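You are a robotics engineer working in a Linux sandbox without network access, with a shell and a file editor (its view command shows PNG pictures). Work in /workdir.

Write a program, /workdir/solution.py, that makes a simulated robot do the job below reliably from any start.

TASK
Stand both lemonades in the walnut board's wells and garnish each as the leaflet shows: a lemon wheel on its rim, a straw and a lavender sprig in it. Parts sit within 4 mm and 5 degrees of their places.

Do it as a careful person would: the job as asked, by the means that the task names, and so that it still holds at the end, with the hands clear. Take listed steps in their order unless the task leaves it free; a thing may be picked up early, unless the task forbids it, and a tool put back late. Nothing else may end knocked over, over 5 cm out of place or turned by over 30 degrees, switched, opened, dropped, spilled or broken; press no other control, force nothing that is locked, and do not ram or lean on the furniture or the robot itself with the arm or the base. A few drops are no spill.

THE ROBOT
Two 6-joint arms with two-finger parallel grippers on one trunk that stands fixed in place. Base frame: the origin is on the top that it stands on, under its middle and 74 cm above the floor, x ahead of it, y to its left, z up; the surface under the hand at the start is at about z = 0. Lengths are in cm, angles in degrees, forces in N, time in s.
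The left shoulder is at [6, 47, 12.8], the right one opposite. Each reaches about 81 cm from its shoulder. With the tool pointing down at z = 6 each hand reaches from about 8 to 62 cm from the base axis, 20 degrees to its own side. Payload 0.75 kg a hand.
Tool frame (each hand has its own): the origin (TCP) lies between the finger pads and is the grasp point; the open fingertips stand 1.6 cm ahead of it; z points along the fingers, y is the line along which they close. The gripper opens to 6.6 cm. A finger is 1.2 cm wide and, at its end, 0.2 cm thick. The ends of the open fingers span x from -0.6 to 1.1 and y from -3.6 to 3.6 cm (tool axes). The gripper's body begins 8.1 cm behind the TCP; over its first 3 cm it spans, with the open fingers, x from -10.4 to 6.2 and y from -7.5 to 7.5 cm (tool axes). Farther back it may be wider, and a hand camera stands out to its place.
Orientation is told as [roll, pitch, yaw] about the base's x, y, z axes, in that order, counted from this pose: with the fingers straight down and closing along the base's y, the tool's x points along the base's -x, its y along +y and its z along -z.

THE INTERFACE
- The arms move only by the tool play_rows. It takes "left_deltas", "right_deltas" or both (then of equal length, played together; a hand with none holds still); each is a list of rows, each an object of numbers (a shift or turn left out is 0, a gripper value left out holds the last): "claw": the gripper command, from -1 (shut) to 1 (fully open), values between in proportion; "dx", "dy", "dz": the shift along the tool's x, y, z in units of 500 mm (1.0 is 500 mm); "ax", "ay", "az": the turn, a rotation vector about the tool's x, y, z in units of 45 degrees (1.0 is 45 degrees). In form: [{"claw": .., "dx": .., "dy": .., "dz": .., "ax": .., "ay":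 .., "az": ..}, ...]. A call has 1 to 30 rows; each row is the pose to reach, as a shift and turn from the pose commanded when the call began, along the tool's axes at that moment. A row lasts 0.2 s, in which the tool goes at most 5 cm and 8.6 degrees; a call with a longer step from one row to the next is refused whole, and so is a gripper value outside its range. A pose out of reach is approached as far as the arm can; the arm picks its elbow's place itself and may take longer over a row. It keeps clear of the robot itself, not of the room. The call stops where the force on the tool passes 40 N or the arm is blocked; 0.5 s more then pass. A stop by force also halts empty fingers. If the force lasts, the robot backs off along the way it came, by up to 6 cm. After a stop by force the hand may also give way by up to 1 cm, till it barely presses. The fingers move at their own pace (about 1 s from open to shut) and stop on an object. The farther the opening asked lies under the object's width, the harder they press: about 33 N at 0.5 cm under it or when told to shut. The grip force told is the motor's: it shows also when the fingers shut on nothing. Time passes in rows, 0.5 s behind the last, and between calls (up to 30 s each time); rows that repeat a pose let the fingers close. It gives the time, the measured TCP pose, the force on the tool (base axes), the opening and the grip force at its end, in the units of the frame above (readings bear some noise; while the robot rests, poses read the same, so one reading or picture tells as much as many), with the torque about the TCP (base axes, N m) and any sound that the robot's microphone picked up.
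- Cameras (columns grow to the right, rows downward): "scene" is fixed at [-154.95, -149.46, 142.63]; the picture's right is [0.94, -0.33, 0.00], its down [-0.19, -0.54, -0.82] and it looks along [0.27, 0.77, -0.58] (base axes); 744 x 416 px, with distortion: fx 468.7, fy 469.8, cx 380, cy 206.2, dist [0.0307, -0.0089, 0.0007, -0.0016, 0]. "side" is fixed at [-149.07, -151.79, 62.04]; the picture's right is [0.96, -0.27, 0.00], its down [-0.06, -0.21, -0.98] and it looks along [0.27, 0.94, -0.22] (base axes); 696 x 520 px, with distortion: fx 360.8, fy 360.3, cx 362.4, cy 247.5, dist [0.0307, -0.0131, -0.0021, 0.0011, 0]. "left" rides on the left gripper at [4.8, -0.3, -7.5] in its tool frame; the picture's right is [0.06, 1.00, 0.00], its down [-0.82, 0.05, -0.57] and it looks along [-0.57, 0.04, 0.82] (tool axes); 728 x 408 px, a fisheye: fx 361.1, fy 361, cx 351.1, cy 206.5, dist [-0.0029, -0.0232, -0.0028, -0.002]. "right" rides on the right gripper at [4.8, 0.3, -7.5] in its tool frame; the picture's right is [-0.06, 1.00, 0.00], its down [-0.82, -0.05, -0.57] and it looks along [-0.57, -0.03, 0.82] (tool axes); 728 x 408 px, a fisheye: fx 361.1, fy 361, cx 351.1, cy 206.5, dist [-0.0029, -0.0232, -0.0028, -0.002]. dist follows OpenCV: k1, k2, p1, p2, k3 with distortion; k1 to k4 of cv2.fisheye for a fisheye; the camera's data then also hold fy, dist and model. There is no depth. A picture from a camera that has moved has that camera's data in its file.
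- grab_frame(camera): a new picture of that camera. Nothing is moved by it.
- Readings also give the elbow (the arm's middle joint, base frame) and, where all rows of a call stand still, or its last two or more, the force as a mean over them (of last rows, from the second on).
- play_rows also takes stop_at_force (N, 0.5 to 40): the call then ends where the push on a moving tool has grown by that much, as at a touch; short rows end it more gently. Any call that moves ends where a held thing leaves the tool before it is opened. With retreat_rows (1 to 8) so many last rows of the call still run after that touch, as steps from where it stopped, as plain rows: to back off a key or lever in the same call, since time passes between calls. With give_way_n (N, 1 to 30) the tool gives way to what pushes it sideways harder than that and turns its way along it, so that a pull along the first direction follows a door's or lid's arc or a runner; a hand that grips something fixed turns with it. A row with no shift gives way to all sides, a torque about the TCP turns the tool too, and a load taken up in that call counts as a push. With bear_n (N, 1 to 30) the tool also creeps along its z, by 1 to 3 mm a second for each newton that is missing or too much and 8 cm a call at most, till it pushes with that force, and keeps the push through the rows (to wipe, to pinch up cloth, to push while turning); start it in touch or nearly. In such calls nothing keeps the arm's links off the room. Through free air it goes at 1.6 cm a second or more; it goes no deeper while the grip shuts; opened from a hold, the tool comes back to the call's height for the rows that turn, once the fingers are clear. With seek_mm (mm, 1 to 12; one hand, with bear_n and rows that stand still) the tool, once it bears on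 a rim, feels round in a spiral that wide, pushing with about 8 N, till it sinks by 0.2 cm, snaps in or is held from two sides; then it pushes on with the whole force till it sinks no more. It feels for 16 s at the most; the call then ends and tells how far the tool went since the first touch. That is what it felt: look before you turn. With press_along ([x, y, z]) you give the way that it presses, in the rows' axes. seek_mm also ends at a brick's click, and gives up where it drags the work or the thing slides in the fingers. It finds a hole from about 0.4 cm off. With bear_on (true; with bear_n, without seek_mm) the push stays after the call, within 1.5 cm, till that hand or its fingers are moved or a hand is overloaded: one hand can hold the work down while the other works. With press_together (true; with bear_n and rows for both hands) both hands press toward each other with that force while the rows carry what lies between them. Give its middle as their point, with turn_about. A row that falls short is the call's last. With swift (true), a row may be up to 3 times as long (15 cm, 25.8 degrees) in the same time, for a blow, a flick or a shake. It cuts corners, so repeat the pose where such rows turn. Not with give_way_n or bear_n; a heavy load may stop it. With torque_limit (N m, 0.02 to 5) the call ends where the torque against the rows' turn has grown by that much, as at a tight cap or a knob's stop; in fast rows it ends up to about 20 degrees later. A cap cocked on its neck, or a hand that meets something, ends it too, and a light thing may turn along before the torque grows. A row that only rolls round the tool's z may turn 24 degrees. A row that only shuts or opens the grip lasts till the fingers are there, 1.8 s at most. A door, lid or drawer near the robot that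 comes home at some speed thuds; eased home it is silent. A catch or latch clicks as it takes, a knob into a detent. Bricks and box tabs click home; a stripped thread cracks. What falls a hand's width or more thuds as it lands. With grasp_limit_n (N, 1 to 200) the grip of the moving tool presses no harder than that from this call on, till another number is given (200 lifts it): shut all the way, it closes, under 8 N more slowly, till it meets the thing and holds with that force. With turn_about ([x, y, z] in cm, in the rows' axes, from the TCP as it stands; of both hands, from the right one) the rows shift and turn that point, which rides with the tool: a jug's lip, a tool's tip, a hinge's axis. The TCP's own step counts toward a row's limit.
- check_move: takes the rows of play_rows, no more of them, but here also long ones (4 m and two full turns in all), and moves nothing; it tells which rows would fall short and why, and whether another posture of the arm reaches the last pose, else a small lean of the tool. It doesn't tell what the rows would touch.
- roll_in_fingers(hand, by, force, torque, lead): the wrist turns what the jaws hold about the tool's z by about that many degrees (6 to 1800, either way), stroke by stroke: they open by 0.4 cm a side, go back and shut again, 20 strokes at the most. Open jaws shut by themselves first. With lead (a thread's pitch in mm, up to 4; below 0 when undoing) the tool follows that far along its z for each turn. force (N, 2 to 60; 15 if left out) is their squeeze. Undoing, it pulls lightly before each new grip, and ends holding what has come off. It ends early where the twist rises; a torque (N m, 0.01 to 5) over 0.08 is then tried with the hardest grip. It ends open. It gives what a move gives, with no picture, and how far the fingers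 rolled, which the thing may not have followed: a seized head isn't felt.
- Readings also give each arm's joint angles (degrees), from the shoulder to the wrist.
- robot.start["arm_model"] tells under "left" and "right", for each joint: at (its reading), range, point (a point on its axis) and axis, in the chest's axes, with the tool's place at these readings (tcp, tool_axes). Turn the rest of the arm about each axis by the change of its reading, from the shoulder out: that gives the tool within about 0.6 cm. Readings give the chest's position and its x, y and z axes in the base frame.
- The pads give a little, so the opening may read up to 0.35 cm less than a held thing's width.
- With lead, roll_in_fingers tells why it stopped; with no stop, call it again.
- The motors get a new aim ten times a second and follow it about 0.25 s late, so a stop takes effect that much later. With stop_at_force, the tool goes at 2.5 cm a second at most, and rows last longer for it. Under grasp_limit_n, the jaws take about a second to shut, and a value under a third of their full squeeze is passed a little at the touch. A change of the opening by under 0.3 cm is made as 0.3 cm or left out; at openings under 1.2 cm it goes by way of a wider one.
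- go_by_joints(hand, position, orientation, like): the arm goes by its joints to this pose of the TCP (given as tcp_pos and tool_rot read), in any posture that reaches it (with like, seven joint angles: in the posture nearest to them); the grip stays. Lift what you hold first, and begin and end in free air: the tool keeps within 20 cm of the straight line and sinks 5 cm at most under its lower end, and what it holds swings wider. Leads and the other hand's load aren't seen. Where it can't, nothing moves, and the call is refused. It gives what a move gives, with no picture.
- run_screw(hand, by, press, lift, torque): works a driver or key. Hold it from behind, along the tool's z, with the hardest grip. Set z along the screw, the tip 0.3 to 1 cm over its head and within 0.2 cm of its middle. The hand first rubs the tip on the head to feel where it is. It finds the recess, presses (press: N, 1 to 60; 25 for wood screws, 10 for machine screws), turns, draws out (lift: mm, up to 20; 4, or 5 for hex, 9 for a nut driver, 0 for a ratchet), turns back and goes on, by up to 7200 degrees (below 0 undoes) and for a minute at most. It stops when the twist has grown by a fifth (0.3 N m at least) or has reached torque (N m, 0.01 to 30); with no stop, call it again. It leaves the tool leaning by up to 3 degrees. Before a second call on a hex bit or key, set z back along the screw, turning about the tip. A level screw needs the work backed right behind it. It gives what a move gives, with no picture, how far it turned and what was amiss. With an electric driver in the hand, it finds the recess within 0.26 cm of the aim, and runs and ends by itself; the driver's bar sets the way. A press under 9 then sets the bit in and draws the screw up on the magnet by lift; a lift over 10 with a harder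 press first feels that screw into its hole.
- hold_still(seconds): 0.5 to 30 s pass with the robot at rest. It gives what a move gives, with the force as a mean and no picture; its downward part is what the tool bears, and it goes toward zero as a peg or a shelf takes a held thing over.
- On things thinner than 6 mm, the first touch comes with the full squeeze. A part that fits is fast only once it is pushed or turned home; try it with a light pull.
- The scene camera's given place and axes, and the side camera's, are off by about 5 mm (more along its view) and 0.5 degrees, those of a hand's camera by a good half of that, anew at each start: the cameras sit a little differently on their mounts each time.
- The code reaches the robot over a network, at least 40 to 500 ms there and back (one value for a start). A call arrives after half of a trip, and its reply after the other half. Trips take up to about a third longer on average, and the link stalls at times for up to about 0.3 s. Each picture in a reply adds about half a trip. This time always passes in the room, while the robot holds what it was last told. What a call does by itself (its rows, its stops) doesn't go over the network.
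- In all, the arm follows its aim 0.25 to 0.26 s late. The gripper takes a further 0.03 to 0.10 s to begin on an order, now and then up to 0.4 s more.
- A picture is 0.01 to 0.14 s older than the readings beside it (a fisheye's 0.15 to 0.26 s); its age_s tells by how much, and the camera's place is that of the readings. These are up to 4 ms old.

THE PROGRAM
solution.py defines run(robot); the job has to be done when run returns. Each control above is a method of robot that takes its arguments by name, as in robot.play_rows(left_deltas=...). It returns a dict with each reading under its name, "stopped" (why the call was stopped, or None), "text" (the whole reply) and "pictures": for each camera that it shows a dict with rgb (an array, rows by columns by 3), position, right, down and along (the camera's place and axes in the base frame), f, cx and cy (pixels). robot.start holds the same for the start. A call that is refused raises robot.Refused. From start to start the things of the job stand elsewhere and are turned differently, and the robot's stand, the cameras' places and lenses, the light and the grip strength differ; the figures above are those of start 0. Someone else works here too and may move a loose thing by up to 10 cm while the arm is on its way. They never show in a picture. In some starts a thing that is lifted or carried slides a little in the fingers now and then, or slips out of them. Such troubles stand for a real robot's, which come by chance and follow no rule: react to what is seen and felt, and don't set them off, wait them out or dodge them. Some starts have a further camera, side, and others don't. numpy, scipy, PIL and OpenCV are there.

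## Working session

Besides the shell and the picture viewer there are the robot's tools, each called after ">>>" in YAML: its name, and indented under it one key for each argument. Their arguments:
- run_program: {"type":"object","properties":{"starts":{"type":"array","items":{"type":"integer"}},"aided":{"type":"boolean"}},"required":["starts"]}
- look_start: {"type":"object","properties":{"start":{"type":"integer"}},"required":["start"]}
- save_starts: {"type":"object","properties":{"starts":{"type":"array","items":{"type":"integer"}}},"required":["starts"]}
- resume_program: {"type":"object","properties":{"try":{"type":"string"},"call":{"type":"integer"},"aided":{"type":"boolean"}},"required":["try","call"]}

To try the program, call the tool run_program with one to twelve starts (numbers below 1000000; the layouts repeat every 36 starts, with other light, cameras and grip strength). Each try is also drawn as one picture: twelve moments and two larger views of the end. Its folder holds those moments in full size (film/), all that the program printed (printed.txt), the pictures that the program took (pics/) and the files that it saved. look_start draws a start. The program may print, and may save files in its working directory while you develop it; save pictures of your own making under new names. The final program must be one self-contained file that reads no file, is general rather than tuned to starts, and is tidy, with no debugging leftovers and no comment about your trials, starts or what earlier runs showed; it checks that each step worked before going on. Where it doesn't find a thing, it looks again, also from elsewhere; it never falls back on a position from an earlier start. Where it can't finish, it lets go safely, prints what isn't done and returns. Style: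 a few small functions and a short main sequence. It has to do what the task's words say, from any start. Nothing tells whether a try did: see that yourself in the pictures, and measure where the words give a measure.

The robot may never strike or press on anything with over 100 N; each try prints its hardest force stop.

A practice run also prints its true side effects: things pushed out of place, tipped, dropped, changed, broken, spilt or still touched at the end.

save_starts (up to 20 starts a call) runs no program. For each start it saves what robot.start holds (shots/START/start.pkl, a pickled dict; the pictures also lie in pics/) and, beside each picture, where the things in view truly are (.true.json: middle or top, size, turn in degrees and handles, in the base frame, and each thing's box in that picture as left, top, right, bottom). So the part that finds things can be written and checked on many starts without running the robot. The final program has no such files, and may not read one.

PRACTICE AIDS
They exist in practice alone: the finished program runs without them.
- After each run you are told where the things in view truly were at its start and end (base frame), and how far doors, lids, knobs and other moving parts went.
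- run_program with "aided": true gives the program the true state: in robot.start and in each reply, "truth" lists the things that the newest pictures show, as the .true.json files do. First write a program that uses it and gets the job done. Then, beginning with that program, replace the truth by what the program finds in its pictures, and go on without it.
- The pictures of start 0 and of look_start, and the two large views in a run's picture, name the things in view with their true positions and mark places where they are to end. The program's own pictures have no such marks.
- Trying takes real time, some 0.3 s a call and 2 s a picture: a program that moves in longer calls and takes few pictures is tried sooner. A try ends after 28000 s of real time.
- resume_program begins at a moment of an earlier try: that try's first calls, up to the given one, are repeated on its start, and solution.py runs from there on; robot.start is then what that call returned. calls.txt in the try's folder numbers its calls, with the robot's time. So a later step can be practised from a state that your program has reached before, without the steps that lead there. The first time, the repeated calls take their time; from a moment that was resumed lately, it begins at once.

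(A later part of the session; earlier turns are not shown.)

```bash
cd /workdir; ls; wc -l src/*.py; ls dev; cat dev/mk.sh; ls tries 2>/dev/null | tail -30
```

```text
__pycache__
dev
old
pics
runs
shots
solution.py
src
start0
  163 src/a_geom.py
  171 src/b_view.py
  300 src/c_things.py
  203 src/d_arm.py
  135 src/e_plan.py
  164 src/f_cell.py
  256 src/g_steps.py
   71 src/z_main.py
 1463 total
ba_fit.py
ba_lens.py
ba_match.py
cache.py
data.py
devkit.py
ex_body.py
ex_fric.py
lab1.py
lab2.py
lib.py
mk.sh
rec.py
sheet.py
smoke.py
t_body.py
t_body2.py
t_body3.py
t_body4.py
t_body5.py
t_dirs.py
t_falls.py
t_grasp.py
t_survey.py
tools_layout.py
#!/bin/bash
# usage: mk.sh [final | lab.py try call]  -> solution.py, with the dev kit unless final
cd /workdir
if [ "$1" = final ]; then cat src/[a-z]_*.py > solution.py; else cat src/[a-z]_*.py ${1:+dev/$1} dev/devkit.py > solution.py; fi
if [ -n "$2" ]; then echo "SNAP = $(grep "^($3," runs/$2/snaps.txt | tail -1)" >> solution.py; fi
python3 -m py_compile solution.py
```

```bash
cd /workdir; cat src/a_geom.py src/b_view.py
```

```text
"""Two garnished lemonades on the walnut board.

Both arms first calibrate themselves on the board with their hand cameras. The left arm then
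stands the glasses in the wells, the right arm sets the lemon wheels and the straws, and the left
arm adds the lavender. Every step is aimed by sight and checked afterwards.

Lengths are in cm and angles in degrees. A pose is [x, y, z, yaw, pitch, tilt] of the TCP: the
fingers point down, lean by pitch toward the heading yaw, and by tilt to its left.
"""
from collections import Counter
from copy import copy
from itertools import product
from types import SimpleNamespace

import cv2
import numpy as np
from scipy.ndimage import gaussian_filter, gaussian_filter1d, map_coordinates, maximum_filter1d
from scipy.optimize import least_squares
from scipy.spatial.transform import Rotation

X, Y, Z = np.eye(3)
DOWN = np.diag([-1.0, 1.0, -1.0])
SIDE = {"left": 1, "right": -1}
UPPER_ARM, FOREARM, HAND, KINK = 30.594, 30.0, 19.97, 11.31
JOINT_LOW = np.array([-170, -100, 16, -165, 22, -168])
JOINT_HIGH = np.array([170, 66, 165, 165, 122, 168])
OPEN = 6.6
FRICTION = np.array([0.17, 0.5, 0.5, 0.15, 0.13, 0.15])  # half of each joint's dead band


class Trouble(Exception):
    """A step cannot be done as planned."""


class Missing(Trouble):
    """A thing is not where it ought to be."""


# ---------------------------------------------------------------- geometry

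def unit(v):
    return v / (np.linalg.norm(v, axis=-1, keepdims=True) + 1e-12)


def dot(a, b):
    return np.sum(a * b, -1)


def turn(vector):
    """Rotation matrices for rotation vectors in degrees."""
    return Rotation.from_rotvec(np.radians(vector)).as_matrix()


def turned_by(R):
    return np.degrees(Rotation.from_matrix(R).as_rotvec())


def about(axis, angle):
    """Rotation matrices for turns about a unit axis."""
    angle, K = np.radians(angle), np.cross(np.eye(3), axis)
    return np.eye(3) + np.multiply.outer(np.sin(angle), K) + np.multiply.outer(1 - np.cos(angle), K @ K)


def swing(a, b):
    """The least turn from one unit vector to another."""
    return turn(unit(np.cross(a, b)) * angle_between(a, b))


def angle_between(a, b):
    return np.degrees(np.arctan2(np.linalg.norm(np.cross(a, b), axis=-1), dot(a, b)))


def heading(angle):
    return about(Z, angle) @ X


def bearing(v):
    return np.degrees(np.arctan2(v[..., 1], v[..., 0]))


def wrap(angle, middle=0.0, period=360.0):
    return (angle - middle + period / 2) % period - period / 2 + middle


def ring(n):
    return heading(np.arange(n) * 360.0 / n)


def axes_of(pose):
    """The tool's axes at a pose, as columns."""
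    return about(Z, pose[..., 3]) @ about(Y, -pose[..., 4]) @ about(X, pose[..., 5]) @ DOWN


def pose_of(hand, p, R):
    yaw, pitch, tilt = Rotation.from_matrix(R @ DOWN).as_euler("ZYX", degrees=True).T
    return np.concatenate([p, np.stack([wrap(yaw, -65 * SIDE[hand]), -pitch, tilt], -1)], -1)


def shifted(poses, by):
    return poses + np.concatenate([by, 0 * by], -1)


def backed(poses, distance):
    """Poses drawn back along the fingers."""
    return shifted(poses, -distance * axes_of(poses)[..., 2])


def shoulder(hand):
    return np.array([6.0, 47.0 * SIDE[hand], 12.8])


def forward(hand, q):
    """TCP, tool axes, elbow and wrist for joint angles."""
    s, (q1, q2, q3, q4, q5, q6) = SIDE[hand], np.moveaxis(q, -1, 0)
    waist = about(Z, -s * q1)
    elbow = shoulder(hand) + UPPER_ARM * (waist @ about(Y, q2 + KINK))[..., 2]
    fore = waist @ about(Y, q2 + q3)
    wrist = elbow + FOREARM * fore[..., 2]
    R = fore @ about(Z, -s * q4) @ about(Y, q5) @ about(Z, -s * q6)
    return wrist + HAND * R[..., 2], R, elbow, wrist


def inverse(hand, p, R):
    """Joint angles for a TCP and tool axes; out of reach, the elbow comes out past its limit."""
    s, w = SIDE[hand], p - HAND * R[..., 2] - shoulder(hand)
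    d = np.linalg.norm(w, axis=-1)
    lean = np.degrees(np.arccos(w[..., 2] / d))
    up, down = (np.degrees(np.arccos(np.clip((a * a + d * d - b * b) / (2 * a * d), -1, 1)))
                for a, b in ((UPPER_ARM, FOREARM), (FOREARM, UPPER_ARM)))
    fore = about(Z, bearing(w)) @ about(Y, lean + down)
    W = np.swapaxes(fore, -1, -2) @ R
    q4 = np.degrees(np.arctan2(W[..., 1, 2], W[..., 0, 2]))
    q5 = np.degrees(np.arccos(np.clip(W[..., 2, 2], -1, 1)))
    q6 = np.degrees(np.arctan2(W[..., 2, 1], -W[..., 2, 0]))
    return np.stack([-s * bearing(w), lean - up - KINK, up + down + KINK, -s * q4, q5, -s * q6], -1)


class Camera:
    """A fisheye picture and where it was taken from."""

    def __init__(self, picture, p, R):
        self.picture, self.p, self.R = picture, p, R
        self.focal = np.array([picture["f"], picture["fy"]])
        self.middle = np.array([picture["cx"], picture["cy"]])
        self.size = np.array(picture["rgb"].shape[1::-1])

    def stretch(self, angle):
        return np.polyval(np.r_[self.picture["dist"][::-1], 1], np.minimum(angle, 1.25) ** 2)

    def pixels(self, points):
        v = (points - self.p) @ self.R
        angle = np.arctan2(np.hypot(v[..., 0], v[..., 1]), v[..., 2])
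        return unit(v[..., :2]) * (angle * self.stretch(angle))[..., None] * self.focal + self.middle

    def rays(self, pixels):
        m = (pixels - self.middle) / self.focal
        angle = radius = np.linalg.norm(m, axis=-1, keepdims=True)
        for _ in range(8):
            angle = radius / self.stretch(angle)
        return np.concatenate([unit(m) * np.sin(angle), np.cos(angle)], -1) @ self.R.T

    def holds(self, pixels, margin=3):
        return np.all((pixels > margin) & (pixels < self.size - 1 - margin), -1)


# ---------------------------------------------------------------- pictures

# A finger in tool axes, y counted from its pad: the edges that the hand's camera sees, and its hull.
FINGER_EDGES = np.array([[1.71, 2.17, -2.78], [0.86, 0.03, 1.70], [-0.13, -0.01, 1.58], [-2.42, 0.64, -4.70]])
FINGER_HULL = np.vstack([FINGER_EDGES, [[2.3, 2.7, -5.0], [2.15, 2.65, -3.5], [2.15, 0.6, -3.5], [1.8, 3.2, -6.5],
                                        [-2.9, 0.7, -6.2], [-2.0, 3.4, -7.0], [1.5, 0.6, -7.0]]])
# Hues as ranges of log(red / green) and of log(green / blue) in white light.
HUES = {"walnut": (0.12, 0.55, 0.05, 0.5), "lemon": (-0.1, 0.25, 0.55, 3.0), "copper": (0.32, 0.9, 0.3, 1.3),
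        "drink": (0.18, 1.0, -1.0, -0.15), "bloom": (-0.05, 0.32, -1.0, -0.15), "leaf": (-0.6, -0.03, 0.08, 0.9)}


def finger_points(points, gap):
    """Points of both fingers at an opening."""
    return ((points + Y * gap / 2) * np.array([[[1, 1, 1]], [[1, -1, 1]]])).reshape(-1, 3)


def sample(image, pixels):
    return map_coordinates(image, [pixels[..., 1], pixels[..., 0]], order=1, mode="nearest")


class View(Camera):
    """A hand camera's picture with its colour maps and the part of it that the fingers leave free."""

    def __init__(self, picture, tool, mount, gap):
        super().__init__(picture, *mount)
        hidden = np.zeros(self.size[::-1], np.uint8)
        for hull in finger_points(FINGER_HULL, gap).reshape(2, -1, 3):
            pixels = self.pixels(np.linspace(hull[:, None], hull[None], 5).reshape(-1, 3))
            cv2.fillConvexPoly(hidden, cv2.convexHull(pixels.astype(np.int32)), 1)
        self.free = 1 - cv2.dilate(hidden, np.ones((7, 7)))
        self.tool, self.gap, self.p, self.R = tool, gap, tool[0] + tool[1] @ mount[0], tool[1] @ mount[1]
        rgb = picture["rgb"].astype(np.float32) + 6
        grey = (rgb.min(2) > 80) & (rgb.max(2) < np.minimum(255, 1.35 * rgb.min(2)))
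        if grey.sum() > 500:
            rgb /= np.median(rgb[grey] / rgb[grey].mean(1, keepdims=True), 0)
        red, green, blue = np.log(cv2.GaussianBlur(rgb, (0, 0), 0.7)).transpose(2, 0, 1)
        self.maps = {"light": np.log(rgb.mean(2)), "blue": rgb[..., 2] / 255, "red": red - green, "yellow": green - blue}

    def at(self, name, pixels):
        if name in self.maps:
            return sample(self.maps[name], pixels)
        red, yellow = self.at("red", pixels), self.at("yellow", pixels)
        if name == "warm":
            return red + yellow
        limits = HUES[name]
        inside = np.min([red - limits[0], limits[1] - red, yellow - limits[2], limits[3] - yellow], 0)
        return np.clip(0.5 + inside / 0.1, 0, 1)

    def shows(self, pixels):
        return self.holds(pixels) & (sample(self.free, pixels) > 0)

    def moved(self, change):
        """This view with the camera shifted and turned about the TCP."""
        other, D, (p, R) = copy(self), turn(change[3:]), self.tool
        other.tool, other.p, other.R = (p + change[:3], D @ R), p + change[:3] + D @ (self.p - p), D @ self.R
        return other


def probe(view, thing, curve, steps):
    """Look across one curve of a thing's outline.

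    Gives, for its points in view: where they are, how their pixels move across the curve with them,
    the curve's normals in the picture, and how much each step along these looks like the edge.
    """
    points, along, outward, response = curve
    points = thing.place(points)
    shown = view.shows(view.pixels(points))
    points, along, outward = points[shown], along[shown] @ thing.R.T, outward[shown] @ thing.R.T
    pixels = view.pixels(points)
    slopes = (view.pixels(points[:, None] + 0.01 * np.eye(3)) - pixels[:, None]) / 0.01
    normals = unit(np.einsum("ni,nij->nj", along, slopes))[:, ::-1] * [1, -1]
    normals *= np.sign(np.einsum("ni,nij,nj->n", outward, slopes, normals))[:, None]
    slopes = dot(slopes, normals[:, None])

    def spots(offset):
        return pixels[:, None] + (steps + offset)[..., None] * normals[:, None]

    strength = response(lambda name, d=0: view.at(name, spots(d)), np.linalg.norm(slopes, axis=1, keepdims=True))
    return points, slopes, normals, np.maximum(strength, 0) * view.shows(spots(0))


def find_edges(view, thing, reach):
    """Seek a thing's outline in a picture, within reach of where it ought to be.

    Gives the outline's points in view, their slopes, how many pixels outward their edges lie
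    (nan where there is none), and the number of each point's curve.
    """
    steps = np.linspace(-1, 1, 49) * max(2.5, reach * view.focal[0] / np.linalg.norm(thing.p - view.p))
    parts = [probe(view, thing, curve, steps) for curve in thing.outline(thing.local(view.p))]
    points, slopes, normals, strength = map(np.concatenate, zip(*parts))
    strength = gaussian_filter1d(strength, max(0.5, 0.4 / (steps[1] - steps[0])), axis=1)
    crests = np.sqrt(np.minimum(strength, 4)) * (strength > 1) * (strength == maximum_filter1d(strength, 3, axis=1))
    crests[:, [0, -1]] = 0
    shifts = (np.linspace(0, 1, 9)[:, None, None] * ring(32)[:, :2]).reshape(-1, 2)
    index = np.rint((normals @ shifts.T + 1) * 24).astype(int)
    votes = np.take_along_axis(gaussian_filter1d(crests, 2.5, axis=1), index, 1).sum(0) * (1 - 0.3 * dot(shifts, shifts))
    crests *= np.exp(-((np.arange(49) - index[:, [np.argmax(votes)]]) / 14) ** 2)
    gaps = np.where(crests.max(1) > 0.05, steps[np.argmax(crests, 1)], np.nan)
    return points, slopes, gaps, np.repeat(range(len(parts)), [len(part[0]) for part in parts])


def spread(shift, angle):
    """How far something may be off its pose: along x, y and z, then about them."""
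    return np.r_[np.broadcast_to(shift, 3), np.broadcast_to(angle, 3)] + 1e-4


FIXED, STRAY = spread(0, 0), spread(0.15, 0.25)  # a view to go by, and one from another posture


def measure(views, things, spreads, reaches=(0.8, 0.4, 0.15, 0.08)):
    """Shift and turn views and things, within their spreads, till the outlines lie on the pictures' edges.

    The result has the moved views and things, their covariance, and for each view and thing how many
    points of the outline are in view (shown) and how many lie on an edge (hits).
    """
    n, spreads = len(views), np.concatenate(spreads)
    x = np.zeros(len(spreads))
    for reach in reaches:
        moved = [item.moved(change) for item, change in zip([*views, *things], x.reshape(-1, 6))]
        rows, notes = [], []
        for i, j in product(range(n), range(n, len(moved))):
            points, slopes, gaps, curves = find_edges(moved[i], moved[j], reach)
            row = np.zeros((len(points), len(moved), 6))
            for k, centre, sign in ((i, moved[i].tool[0], -1), (j, moved[j].p, 1)):
                row[:, k] = sign * np.c_[slopes, np.radians(np.cross(points - centre, slopes))]
            pair, scale = i * len(things) + j - n, np.linalg.norm(slopes, axis=1)
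            rows.append(row.reshape(len(points), len(x)))
            notes.append(np.c_[gaps, np.hypot(0.4, moved[j].FUZZ * scale), 0.2 * reach * scale, 10 * pair + curves])
        gaps, error, slack, curves = np.vstack(notes).T
        found, pairs = ~np.isnan(gaps), (curves // 10).astype(int)
        step, covariance, misses = solve(np.vstack(rows)[found], gaps[found], error[found], slack[found],
                                         curves[found], x, spreads)
        x = x + step
    moved = [item.moved(change) for item, change in zip([*views, *things], x.reshape(-1, 6))]
    shown, hits = (np.bincount(chosen, minlength=n * len(things)).reshape(n, -1)
                   for chosen in (pairs, pairs[found][np.abs(misses) < 2 * error[found]]))
    return SimpleNamespace(views=moved[:n], things=moved[n:], covariance=covariance, shown=shown, hits=hits)


def quality(fit, thing=0, views=slice(None)):
    """About the share of a thing's outline that a measurement found in some of its views."""
    return fit.hits[views, thing].sum() / (fit.shown[views, thing].sum() + 30)


def solve(slopes, gaps, error, slack, curves, x, spreads):
    """One robust step of measure. Blur and glare may make each curve as a whole seem a little wider or thinner."""
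    member = curves[:, None] == np.unique(curves)
    A, prior = np.c_[slopes, member], np.r_[spreads, np.full(member.shape[1], 0.5)] ** -2
    x, misses = np.pad(x, (0, member.shape[1])), np.zeros(len(gaps))
    trust = 1 / (error ** 2 * np.maximum(1, member @ member.sum(0) / 20))
    for _ in range(6):
        weight = trust / (1 + (misses / np.maximum(error, slack)) ** 2) ** 1.5
        covariance = np.linalg.inv(A.T * weight @ A + np.diag(prior))
        step = covariance @ (A.T @ (weight * gaps) - prior * x)
        misses = gaps - A @ step
    return step[:len(spreads)], covariance[:len(spreads), :len(spreads)], misses


def grid(low, high, step):
    return np.stack(np.meshgrid(*(np.arange(a, b, step) for a, b in zip(low, high)), indexing="ij"), -1)


def peaks(score, cells, count, apart):
    """The best cells of a score, no two of them close together."""
    score, cells, best = score.ravel().copy(), cells.reshape(score.size, -1), []
    while len(best) < count and score.max() > 0:
        best.append(cells[np.argmax(score)])
        score[np.linalg.norm(cells[:, :2] - best[-1][:2], axis=1) < apart] = 0
    return best
```

```bash
cd /workdir; cat src/c_things.py
```

```text
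# ---------------------------------------------------------------- things
# An outline is a list of curves: points, tangents, outward normals, and a function that tells how much a
# spot looks like that edge (1 and more: enough). It gets at(map, pixels outward) and the pixels to a cm.

def rise(at, name, offset=0.0):
    """How much a map grows outward."""
    return at(name, offset + 0.8) - at(name, offset - 0.8)


def trough(at, name, half):
    """How much lower a map is in a stripe of some half width than on both sides of it."""
    return np.minimum(rise(at, name, half), -rise(at, name, -half))


def prism(eye, rim, normals, up, low, high, count=5):
    """The outline of a prism as an eye sees it."""
    facing, parts = dot(eye - rim, normals) > 0, []
    for height, out in ((low, -up), (high, up)):
        edge = facing != (dot(eye - height * up, out) > 0)
        parts.append((rim[edge] + height * up, np.cross(up, normals[edge]), np.where(facing[:, None], out, normals)[edge]))
    for i in np.flatnonzero(facing != np.roll(facing, 1)):
        parts.append(line(rim[i] + low * up, rim[i] + high * up, normals[i], count))
    return joined(parts)


def line(a, b, outward, count):
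    return np.linspace(a, b, count + 2)[1:-1], np.tile(b - a, (count, 1)), np.tile(outward, (count, 1))


def joined(parts):
    return tuple(map(np.concatenate, zip(*parts)))


def column(low, high, radius, step):
    """Balls [x, y, z, radius] along the z axis."""
    heights = np.linspace(low + radius, high - radius, int(np.ceil((high - low - 2 * radius) / step)) + 1)
    return np.c_[np.outer(heights, Z), np.full(len(heights), radius)]


class Thing:
    """A thing at a pose. Its p is the point by which it is gripped, GRIP above the origin of its shape.

    To find it: its HUE shows over the heights CORE, with RADIUS; at the start p is REST high, it is turned
    like one of TURNS and known to within SPREAD. A picture of it should show its MARKS. BALLS fill it.
    To take it: the HAND leans by one of PITCHES, comes from one of SPINS, squeezes with FORCE to one of the
    GAPS and lifts it by LIFT. To set it: SEAT is the place of its origin (outward, back, up) from the middle
    of a glass's foot; it halts at STAGES off that place, and is let go DROP above it.
    """
    GRIP, FUZZ, TURNS, SPINS, LOOSE = 0.0, 0.025, [np.eye(3)], np.arange(0, 360, 6), spread(0.6, 3)

    def __init__(self, p, R):
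        self.p, self.R = p, R

    def place(self, points):
        return self.p + (points - self.GRIP * Z) @ self.R.T

    def local(self, points):
        return (points - self.p) @ self.R + self.GRIP * Z

    def moved(self, change):
        return type(self)(self.p + change[:3], turn(change[3:]) @ self.R)

    def carried(self, p, R):
        return type(self)(p + R @ self.p, R @ self.R)

    def seen_from(self, p, R):
        return type(self)(R.T @ (self.p - p), R.T @ self.R)

    def balls(self):
        return self.place(self.BALLS[:, :3]), self.BALLS[:, 3]

    def marks(self):
        return self.MARKS

    def stand(self):
        """What it stands in at the start, as [x, y, radius, bottom, top]."""
        return np.r_[self.p[:2], 0, 0, 0]

    def slumped(self, glass):
        """Other poses in which it may come to rest at a glass."""
        return []


class Fingers(Thing):
    """The open fingers, in tool axes."""

    def outline(self, eye):
        edges = zip(FINGER_EDGES, FINGER_EDGES[1:], (X, -Y, -Y), (14, 6, 16))
        curve = map(finger_points, joined(line(*edge) for edge in edges), (OPEN, 0, 0))
        return [(*curve, lambda at, cm: 18 * rise(at, "blue") * (at("blue", -4) < 0.35))]


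class Board(Thing):
    """The board, with its x toward the left well."""
    HALF, CORNER, TOP, FLOOR, WELLS, WELL_RADIUS = np.array([12.5, 6.0]), 2.58, 1.7, 0.8, np.outer([6, -6], X), 2.73
    BALLS = np.array([[x, y, -1.3, 3.0] for x in np.linspace(-9.8, 9.8, 6) for y in (-3.3, 0, 3.3)])
    MARKS = np.array([[x, y, 1.7] for x in (-12, 0, 12) for y in (-5.5, 5.5)])

    def rim(self, count):
        points = ring(count)[:, :2] * self.HALF
        points /= np.abs(points / self.HALF).max(1, keepdims=True)
        core = np.clip(points, self.CORNER - self.HALF, self.HALF - self.CORNER)
        normals = np.c_[unit(points - core), np.zeros(count)]
        return np.c_[core, np.zeros(count)] + self.CORNER * normals, normals

    def outline(self, eye):
        def edge(at, cm):
            wood = np.maximum(at("warm", -2.5), at("warm", -4.5)) - at("warm", 3) > 0.1
            return 22 * rise(at, "blue") * wood * (at("blue", 3) > 0.25)

        def well_edge(at, cm):
            return 11 * rise(at, "light") * (at("red", 2.5) > 0.1) * (at("red", -4) > 0.1) * (at("yellow", -4) > 0)

        curves = [(*prism(eye, *self.rim(140), Z, 0, self.TOP, 1), edge)]
        for well in self.WELLS:
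            far = ring(40)[dot(ring(40), unit(well - eye)) > 0.15]
            curves.append((well + self.TOP * Z + self.WELL_RADIUS * far, np.cross(Z, far), far, well_edge))
        return curves


class Glass(Thing):
    NAME, HUE, CORE, RADIUS, REST = "glass", "drink", (6, 11), 2.0, 11.5
    GRIP, HEIGHT, LEVEL, RIM = 11.5, 15.0, 11.15, 2.8
    BALLS, SPREAD = column(0, 15, 2.9, 2), spread((1, 1, 0.3), 0.2)
    MARKS = np.vstack([np.outer([0.5, 7], Z), 2.8 * ring(4) + 15 * Z])
    HAND, PITCHES, FORCE, GAPS, LIFT = "left", (30, 22, 38, 46), 30, (5.1, 6.0), 3.0
    SEAT, STAGES, DROP = (0, 0, 0), [(0, 0, 3.2), (0, 0, 1.2), (0, 0, 0.35)], -0.1

    def outline(self, eye):
        def rim(at, cm):
            return 7 * trough(at, "light", np.maximum(0.8, 0.09 * cm))

        def wall(at, cm):
            return 16 * rise(at, "yellow") * (at("yellow", -2) < 0.1)

        points, along, outward = prism(eye, 2.6 * ring(36), ring(36), Z, 0, self.LEVEL, 14)
        points[:, :2] *= np.interp(points[:, 2:], [0, 10.5, self.LEVEL], [2.47, 2.7, 2.5]) / 2.6
        return [(self.HEIGHT * Z + self.RIM * ring(60), np.cross(Z, ring(60)), ring(60), rim), (points, along, outward, wall)]


class Wheel(Thing):
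    """A lemon wheel about its middle, with y across its faces and the slit downward."""
    NAME, HUE, CORE, RADIUS, REST = "lemon wheel", "lemon", (0.6, 2.2), 0.8, 4.9
    GRIP, TURNS, SPINS, LOOSE = 1.7, about(Z, np.array([-60, 0, 60])), np.array([0, 180]), spread(0.6, 0.8)
    BALLS = np.array([[2 * np.cos(a), 0, 2 * np.sin(a), 0.5] for a in np.radians(np.arange(0, 360, 20))])
    SPREAD, MARKS = spread((1, 1, 0.3), (0.5, 0.5, 20)), np.array([[2.4, 0, 0], [-2.4, 0, 0], [0, 0, -2], [0, 0, 0]])
    HAND, PITCHES, FORCE, GAPS, LIFT = "right", (35, 28, 42, 20, 50, 10, 58, 0), 5, (0.35, 0.9), 4.5
    SEAT, STAGES, DROP = (2.8, 0, 14.6), [(0, 0, 5), (0, 0, 3.3), (0, 0, 0.5)], -0.05

    def stand(self):
        return np.r_[(self.p + 3.3 * self.R[:, 0] * np.sign(self.R[0, 0]))[:2], 4.8, 0, 3.6]

    def outline(self, eye):
        def edge(at, cm):
            return -7 * rise(at, "yellow") * (at("yellow", -2) > 0.4) * (at("red", -2) < 0.35)

        normals = ring(60)[:, [0, 2, 1]]
        curve = prism(eye, 2.5 * normals, normals, Y, -0.35, 0.35)
        curves = [(*(part[(np.abs(curve[0][:, 0]) > 0.6) | (curve[0][:, 2] > 0)] for part in curve), edge)]
        if abs(unit(eye)[1]) > 0.5:
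            face = 0.35 * np.sign(eye[1]) * Y
            curves.append((*joined(line(face + [0.2 * s, 0, -1.9], face + [0.2 * s, 0, 0.2], -s * X, 7) for s in (1, -1)), edge))
        return curves


class Stick(Thing):
    """A thing that stays upright on its foot only if it is let go plumb, to within LEAN."""
    PITCHES, DROP = (55, 48, 62, 40), 0.25

    def shaft(self):
        """The part that shows its direction best."""
        return self

    def sunk(self):
        """How much of its length is hidden in the drink, or in what it stands in."""
        foot = self.place(0 * Z)[2]
        return np.clip(((12.2 if foot > 1.4 else 7) - foot) / self.R[2, 2], 0, 12)

    def marks(self):
        return self.MARKS[self.MARKS[:, 2] >= self.sunk()]

    def slumped(self, glass):
        foot = self.place(0 * Z)
        axes = unit(glass.place(2.3 * ring(12) + glass.HEIGHT * Z) - foot)
        return [type(self)(foot + self.GRIP * axis, swing(self.R[:, 2], axis) @ self.R) for axis in axes]


class Straw(Stick):
    NAME, HUE, CORE, RADIUS, REST = "straw", "copper", (7, 19.5), 0.3, 18.9
    GRIP, LENGTH, LEAN = 18.3, 20.0, 0.25
    BALLS, SPREAD, MARKS = column(0, 20, 0.45, 1), spread((1, 1, 0.3), 0.7), np.outer([0, 4, 8, 11, 14, 17], Z)
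    HAND, FORCE, GAPS, LIFT = "right", 12, (0.45, 1.0), 6.5
    SEAT, STAGES = (-0.6, 0.8, 1.2), [(-1.5, 2, 16.5), (0, 0, 1.5)]

    def stand(self):
        return np.r_[self.p[:2], 4, 0, 5]

    def outline(self, eye):
        def edge(at, cm):
            return -8 * rise(at, "warm") * (at("red", -np.maximum(1.5, 0.15 * cm)) > 0.22)

        return [(*prism(eye, 0.4 * ring(16), ring(16), Z, self.sunk(), self.LENGTH, 40), edge)]


class Sprig(Stick):
    NAME, HUE, CORE, RADIUS, REST = "lavender sprig", "bloom", (20.3, 21.9), 0.4, 20.5
    GRIP, LENGTH, LEAN, FUZZ = 21.6, 23.0, 0.13, 0.08
    TURNS = about(Z, np.arange(0, 360, 60)) @ about(Y, 23)
    BALLS, SPREAD = np.vstack([column(0, 17.7, 0.3, 1), column(17.7, 23, 0.6, 1)]), spread((1, 1, 0.3), (3, 3, 25))
    MARKS = np.outer([0, 2, 7, 11, 15, 17, 19], Z)
    HAND, FORCE, GAPS, LIFT = "left", 3, (0.7, 1.4), 9.5
    SEAT, STAGES = (-0.6, -0.8, 1.25), [(-1.5, -2, 16.5), (0, 0, 1.5)]

    def shaft(self):
        return Stem(self.p, self.R)

    def stand(self):
        return np.r_[self.place(4.9 * Z)[:2], 2.8, 0, 7]

    def outline(self, eye):
        def head(at, cm):
            inside = np.mean([at("yellow", d * cm) for d in (-0.4, -0.2, 0, 0.2, 0.4)], 0)
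            return 9 * (np.minimum(at("yellow", -0.75 * cm), at("yellow", 0.75 * cm)) - inside) * (inside < -0.08)

        def stem(at, cm):
            core = np.mean([at("leaf", d * cm) for d in (-0.24, -0.12, -0.06, 0, 0, 0.06, 0.12, 0.24)], 0)
            return 5 * core * (1 - np.minimum(at("leaf", -1.2 * cm), at("leaf", 1.2 * cm))) * (
                1 + np.clip(trough(at, "light", np.maximum(0.8, 0.12 * cm)), 0, 0.3))

        def end(at, cm):
            return 7 * (at("yellow", 0.25 * cm) - at("yellow", -0.25 * cm)) * (at("yellow", -0.25 * cm) < -0.1)

        side = unit(np.cross(Z, eye))
        ends = joined(line(z * Z - 0.3 * side, z * Z + 0.3 * side, s * Z, 3) for z, s in ((17.7, -1), (22.8, 1)))
        return [(*line(17.8 * Z, 22.6 * Z, side, 20), head), (*line(self.sunk() * Z, 17.6 * Z, side, 44), stem), (*ends, end)]


class Stem(Sprig):
    FUZZ = 0.01

    def outline(self, eye):
        def stem(at, cm):
            half = np.maximum(0.8, 0.1 * cm)
            dark, green = np.maximum([trough(at, "light", half), trough(at, "red", half + 0.5)], 0)
            return 10 * dark * (at("red") < 0) + 40 * green

        return [(*line(0.2 * Z, 17.5 * Z, unit(np.cross(Z, eye)), 100), stem)]


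KINDS = Glass, Wheel, Straw, Sprig


def varied(views, point, count):
    """Some of the views, near to a point and from directions that differ."""
    sights = np.array([view.p - point for view in views]).reshape(-1, 3)
    apart, chosen = np.ones(len(views)), []
    for _ in range(min(count, len(views))):
        chosen.append(np.argmax(apart / np.linalg.norm(sights, axis=1)))
        apart = np.minimum(apart, np.linalg.norm(unit(sights) - unit(sights[chosen[-1]]), axis=1))
    return [views[i] for i in chosen]


def spot(kind, views, low, high):
    """Things of a kind that stand between two corners, the surest first: where the views agree on their hue."""
    cells = grid(low, high, 0.4)
    heights = kind.REST - kind.GRIP + np.linspace(*kind.CORE, 5)
    points = np.dstack([cells, np.zeros(cells.shape[:2])])[:, :, None] + np.outer(heights, Z)
    votes = count = 0
    for view in views:
        pixels = view.pixels(points)
        shown = view.shows(pixels)
        votes, count = votes + np.mean(view.at(kind.HUE, pixels) * shown, -1), count + shown.mean(-1)
    score = gaussian_filter(np.maximum(votes / (count + 0.8) - 0.3, 0), kind.RADIUS / 0.8) - 0.02
    fits = []
    for cell in peaks(score, cells, 6, 4):
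        p = np.r_[cell, kind.REST]
        near = varied([view for view in views if view.shows(view.pixels(p[None]))[0]], p, 6)
        if len(near) > 1:
            spreads = [STRAY] * len(near) + [kind.SPREAD]
            tries = [measure(near, [kind(p, R)], spreads, (1.5, 0.8, 0.4)) for R in kind.TURNS]
            fits.append(measure(near, max(tries, key=lambda fit: fit.hits.sum()).things, spreads))
    return sorted(fits, key=quality, reverse=True)


def spot_board(view, count=3):
    """Likely poses of the board: a walnut patch of its shape on bright ground."""
    cells = grid((-10, -45), (50, 45), 0.5)
    pixels = view.pixels(np.dstack([cells, np.full(cells.shape[:2], 1.2)]))
    wood, shown = view.at("walnut", pixels), view.shows(pixels)
    bright = (view.at("blue", pixels) > 0.4) * (view.at("red", pixels) < 0.1)
    scores, turns = [], about(Z, np.arange(0, 180, 6))
    for R in turns:
        local = np.abs(grid((-17, -17), (17.1, 17.1), 0.5) @ R[:2, :2])
        inner, outer = (np.all(local < Board.HALF + margin, -1) * 1.0 for margin in (0, 3))
        scores.append(sum(cv2.filter2D(image * shown, -1, kernel, borderType=cv2.BORDER_CONSTANT) for image, kernel in
                          ((wood - 0.3 - 0.5 * bright, inner), (0.3 * bright - wood, outer - inner))))
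    places = np.dstack([cells, np.argmax(scores, 0)])
    return [Board(np.r_[x, y, 0], turns[int(i)]) for x, y, i in peaks(np.max(scores, 0), places, count, 5)]
```

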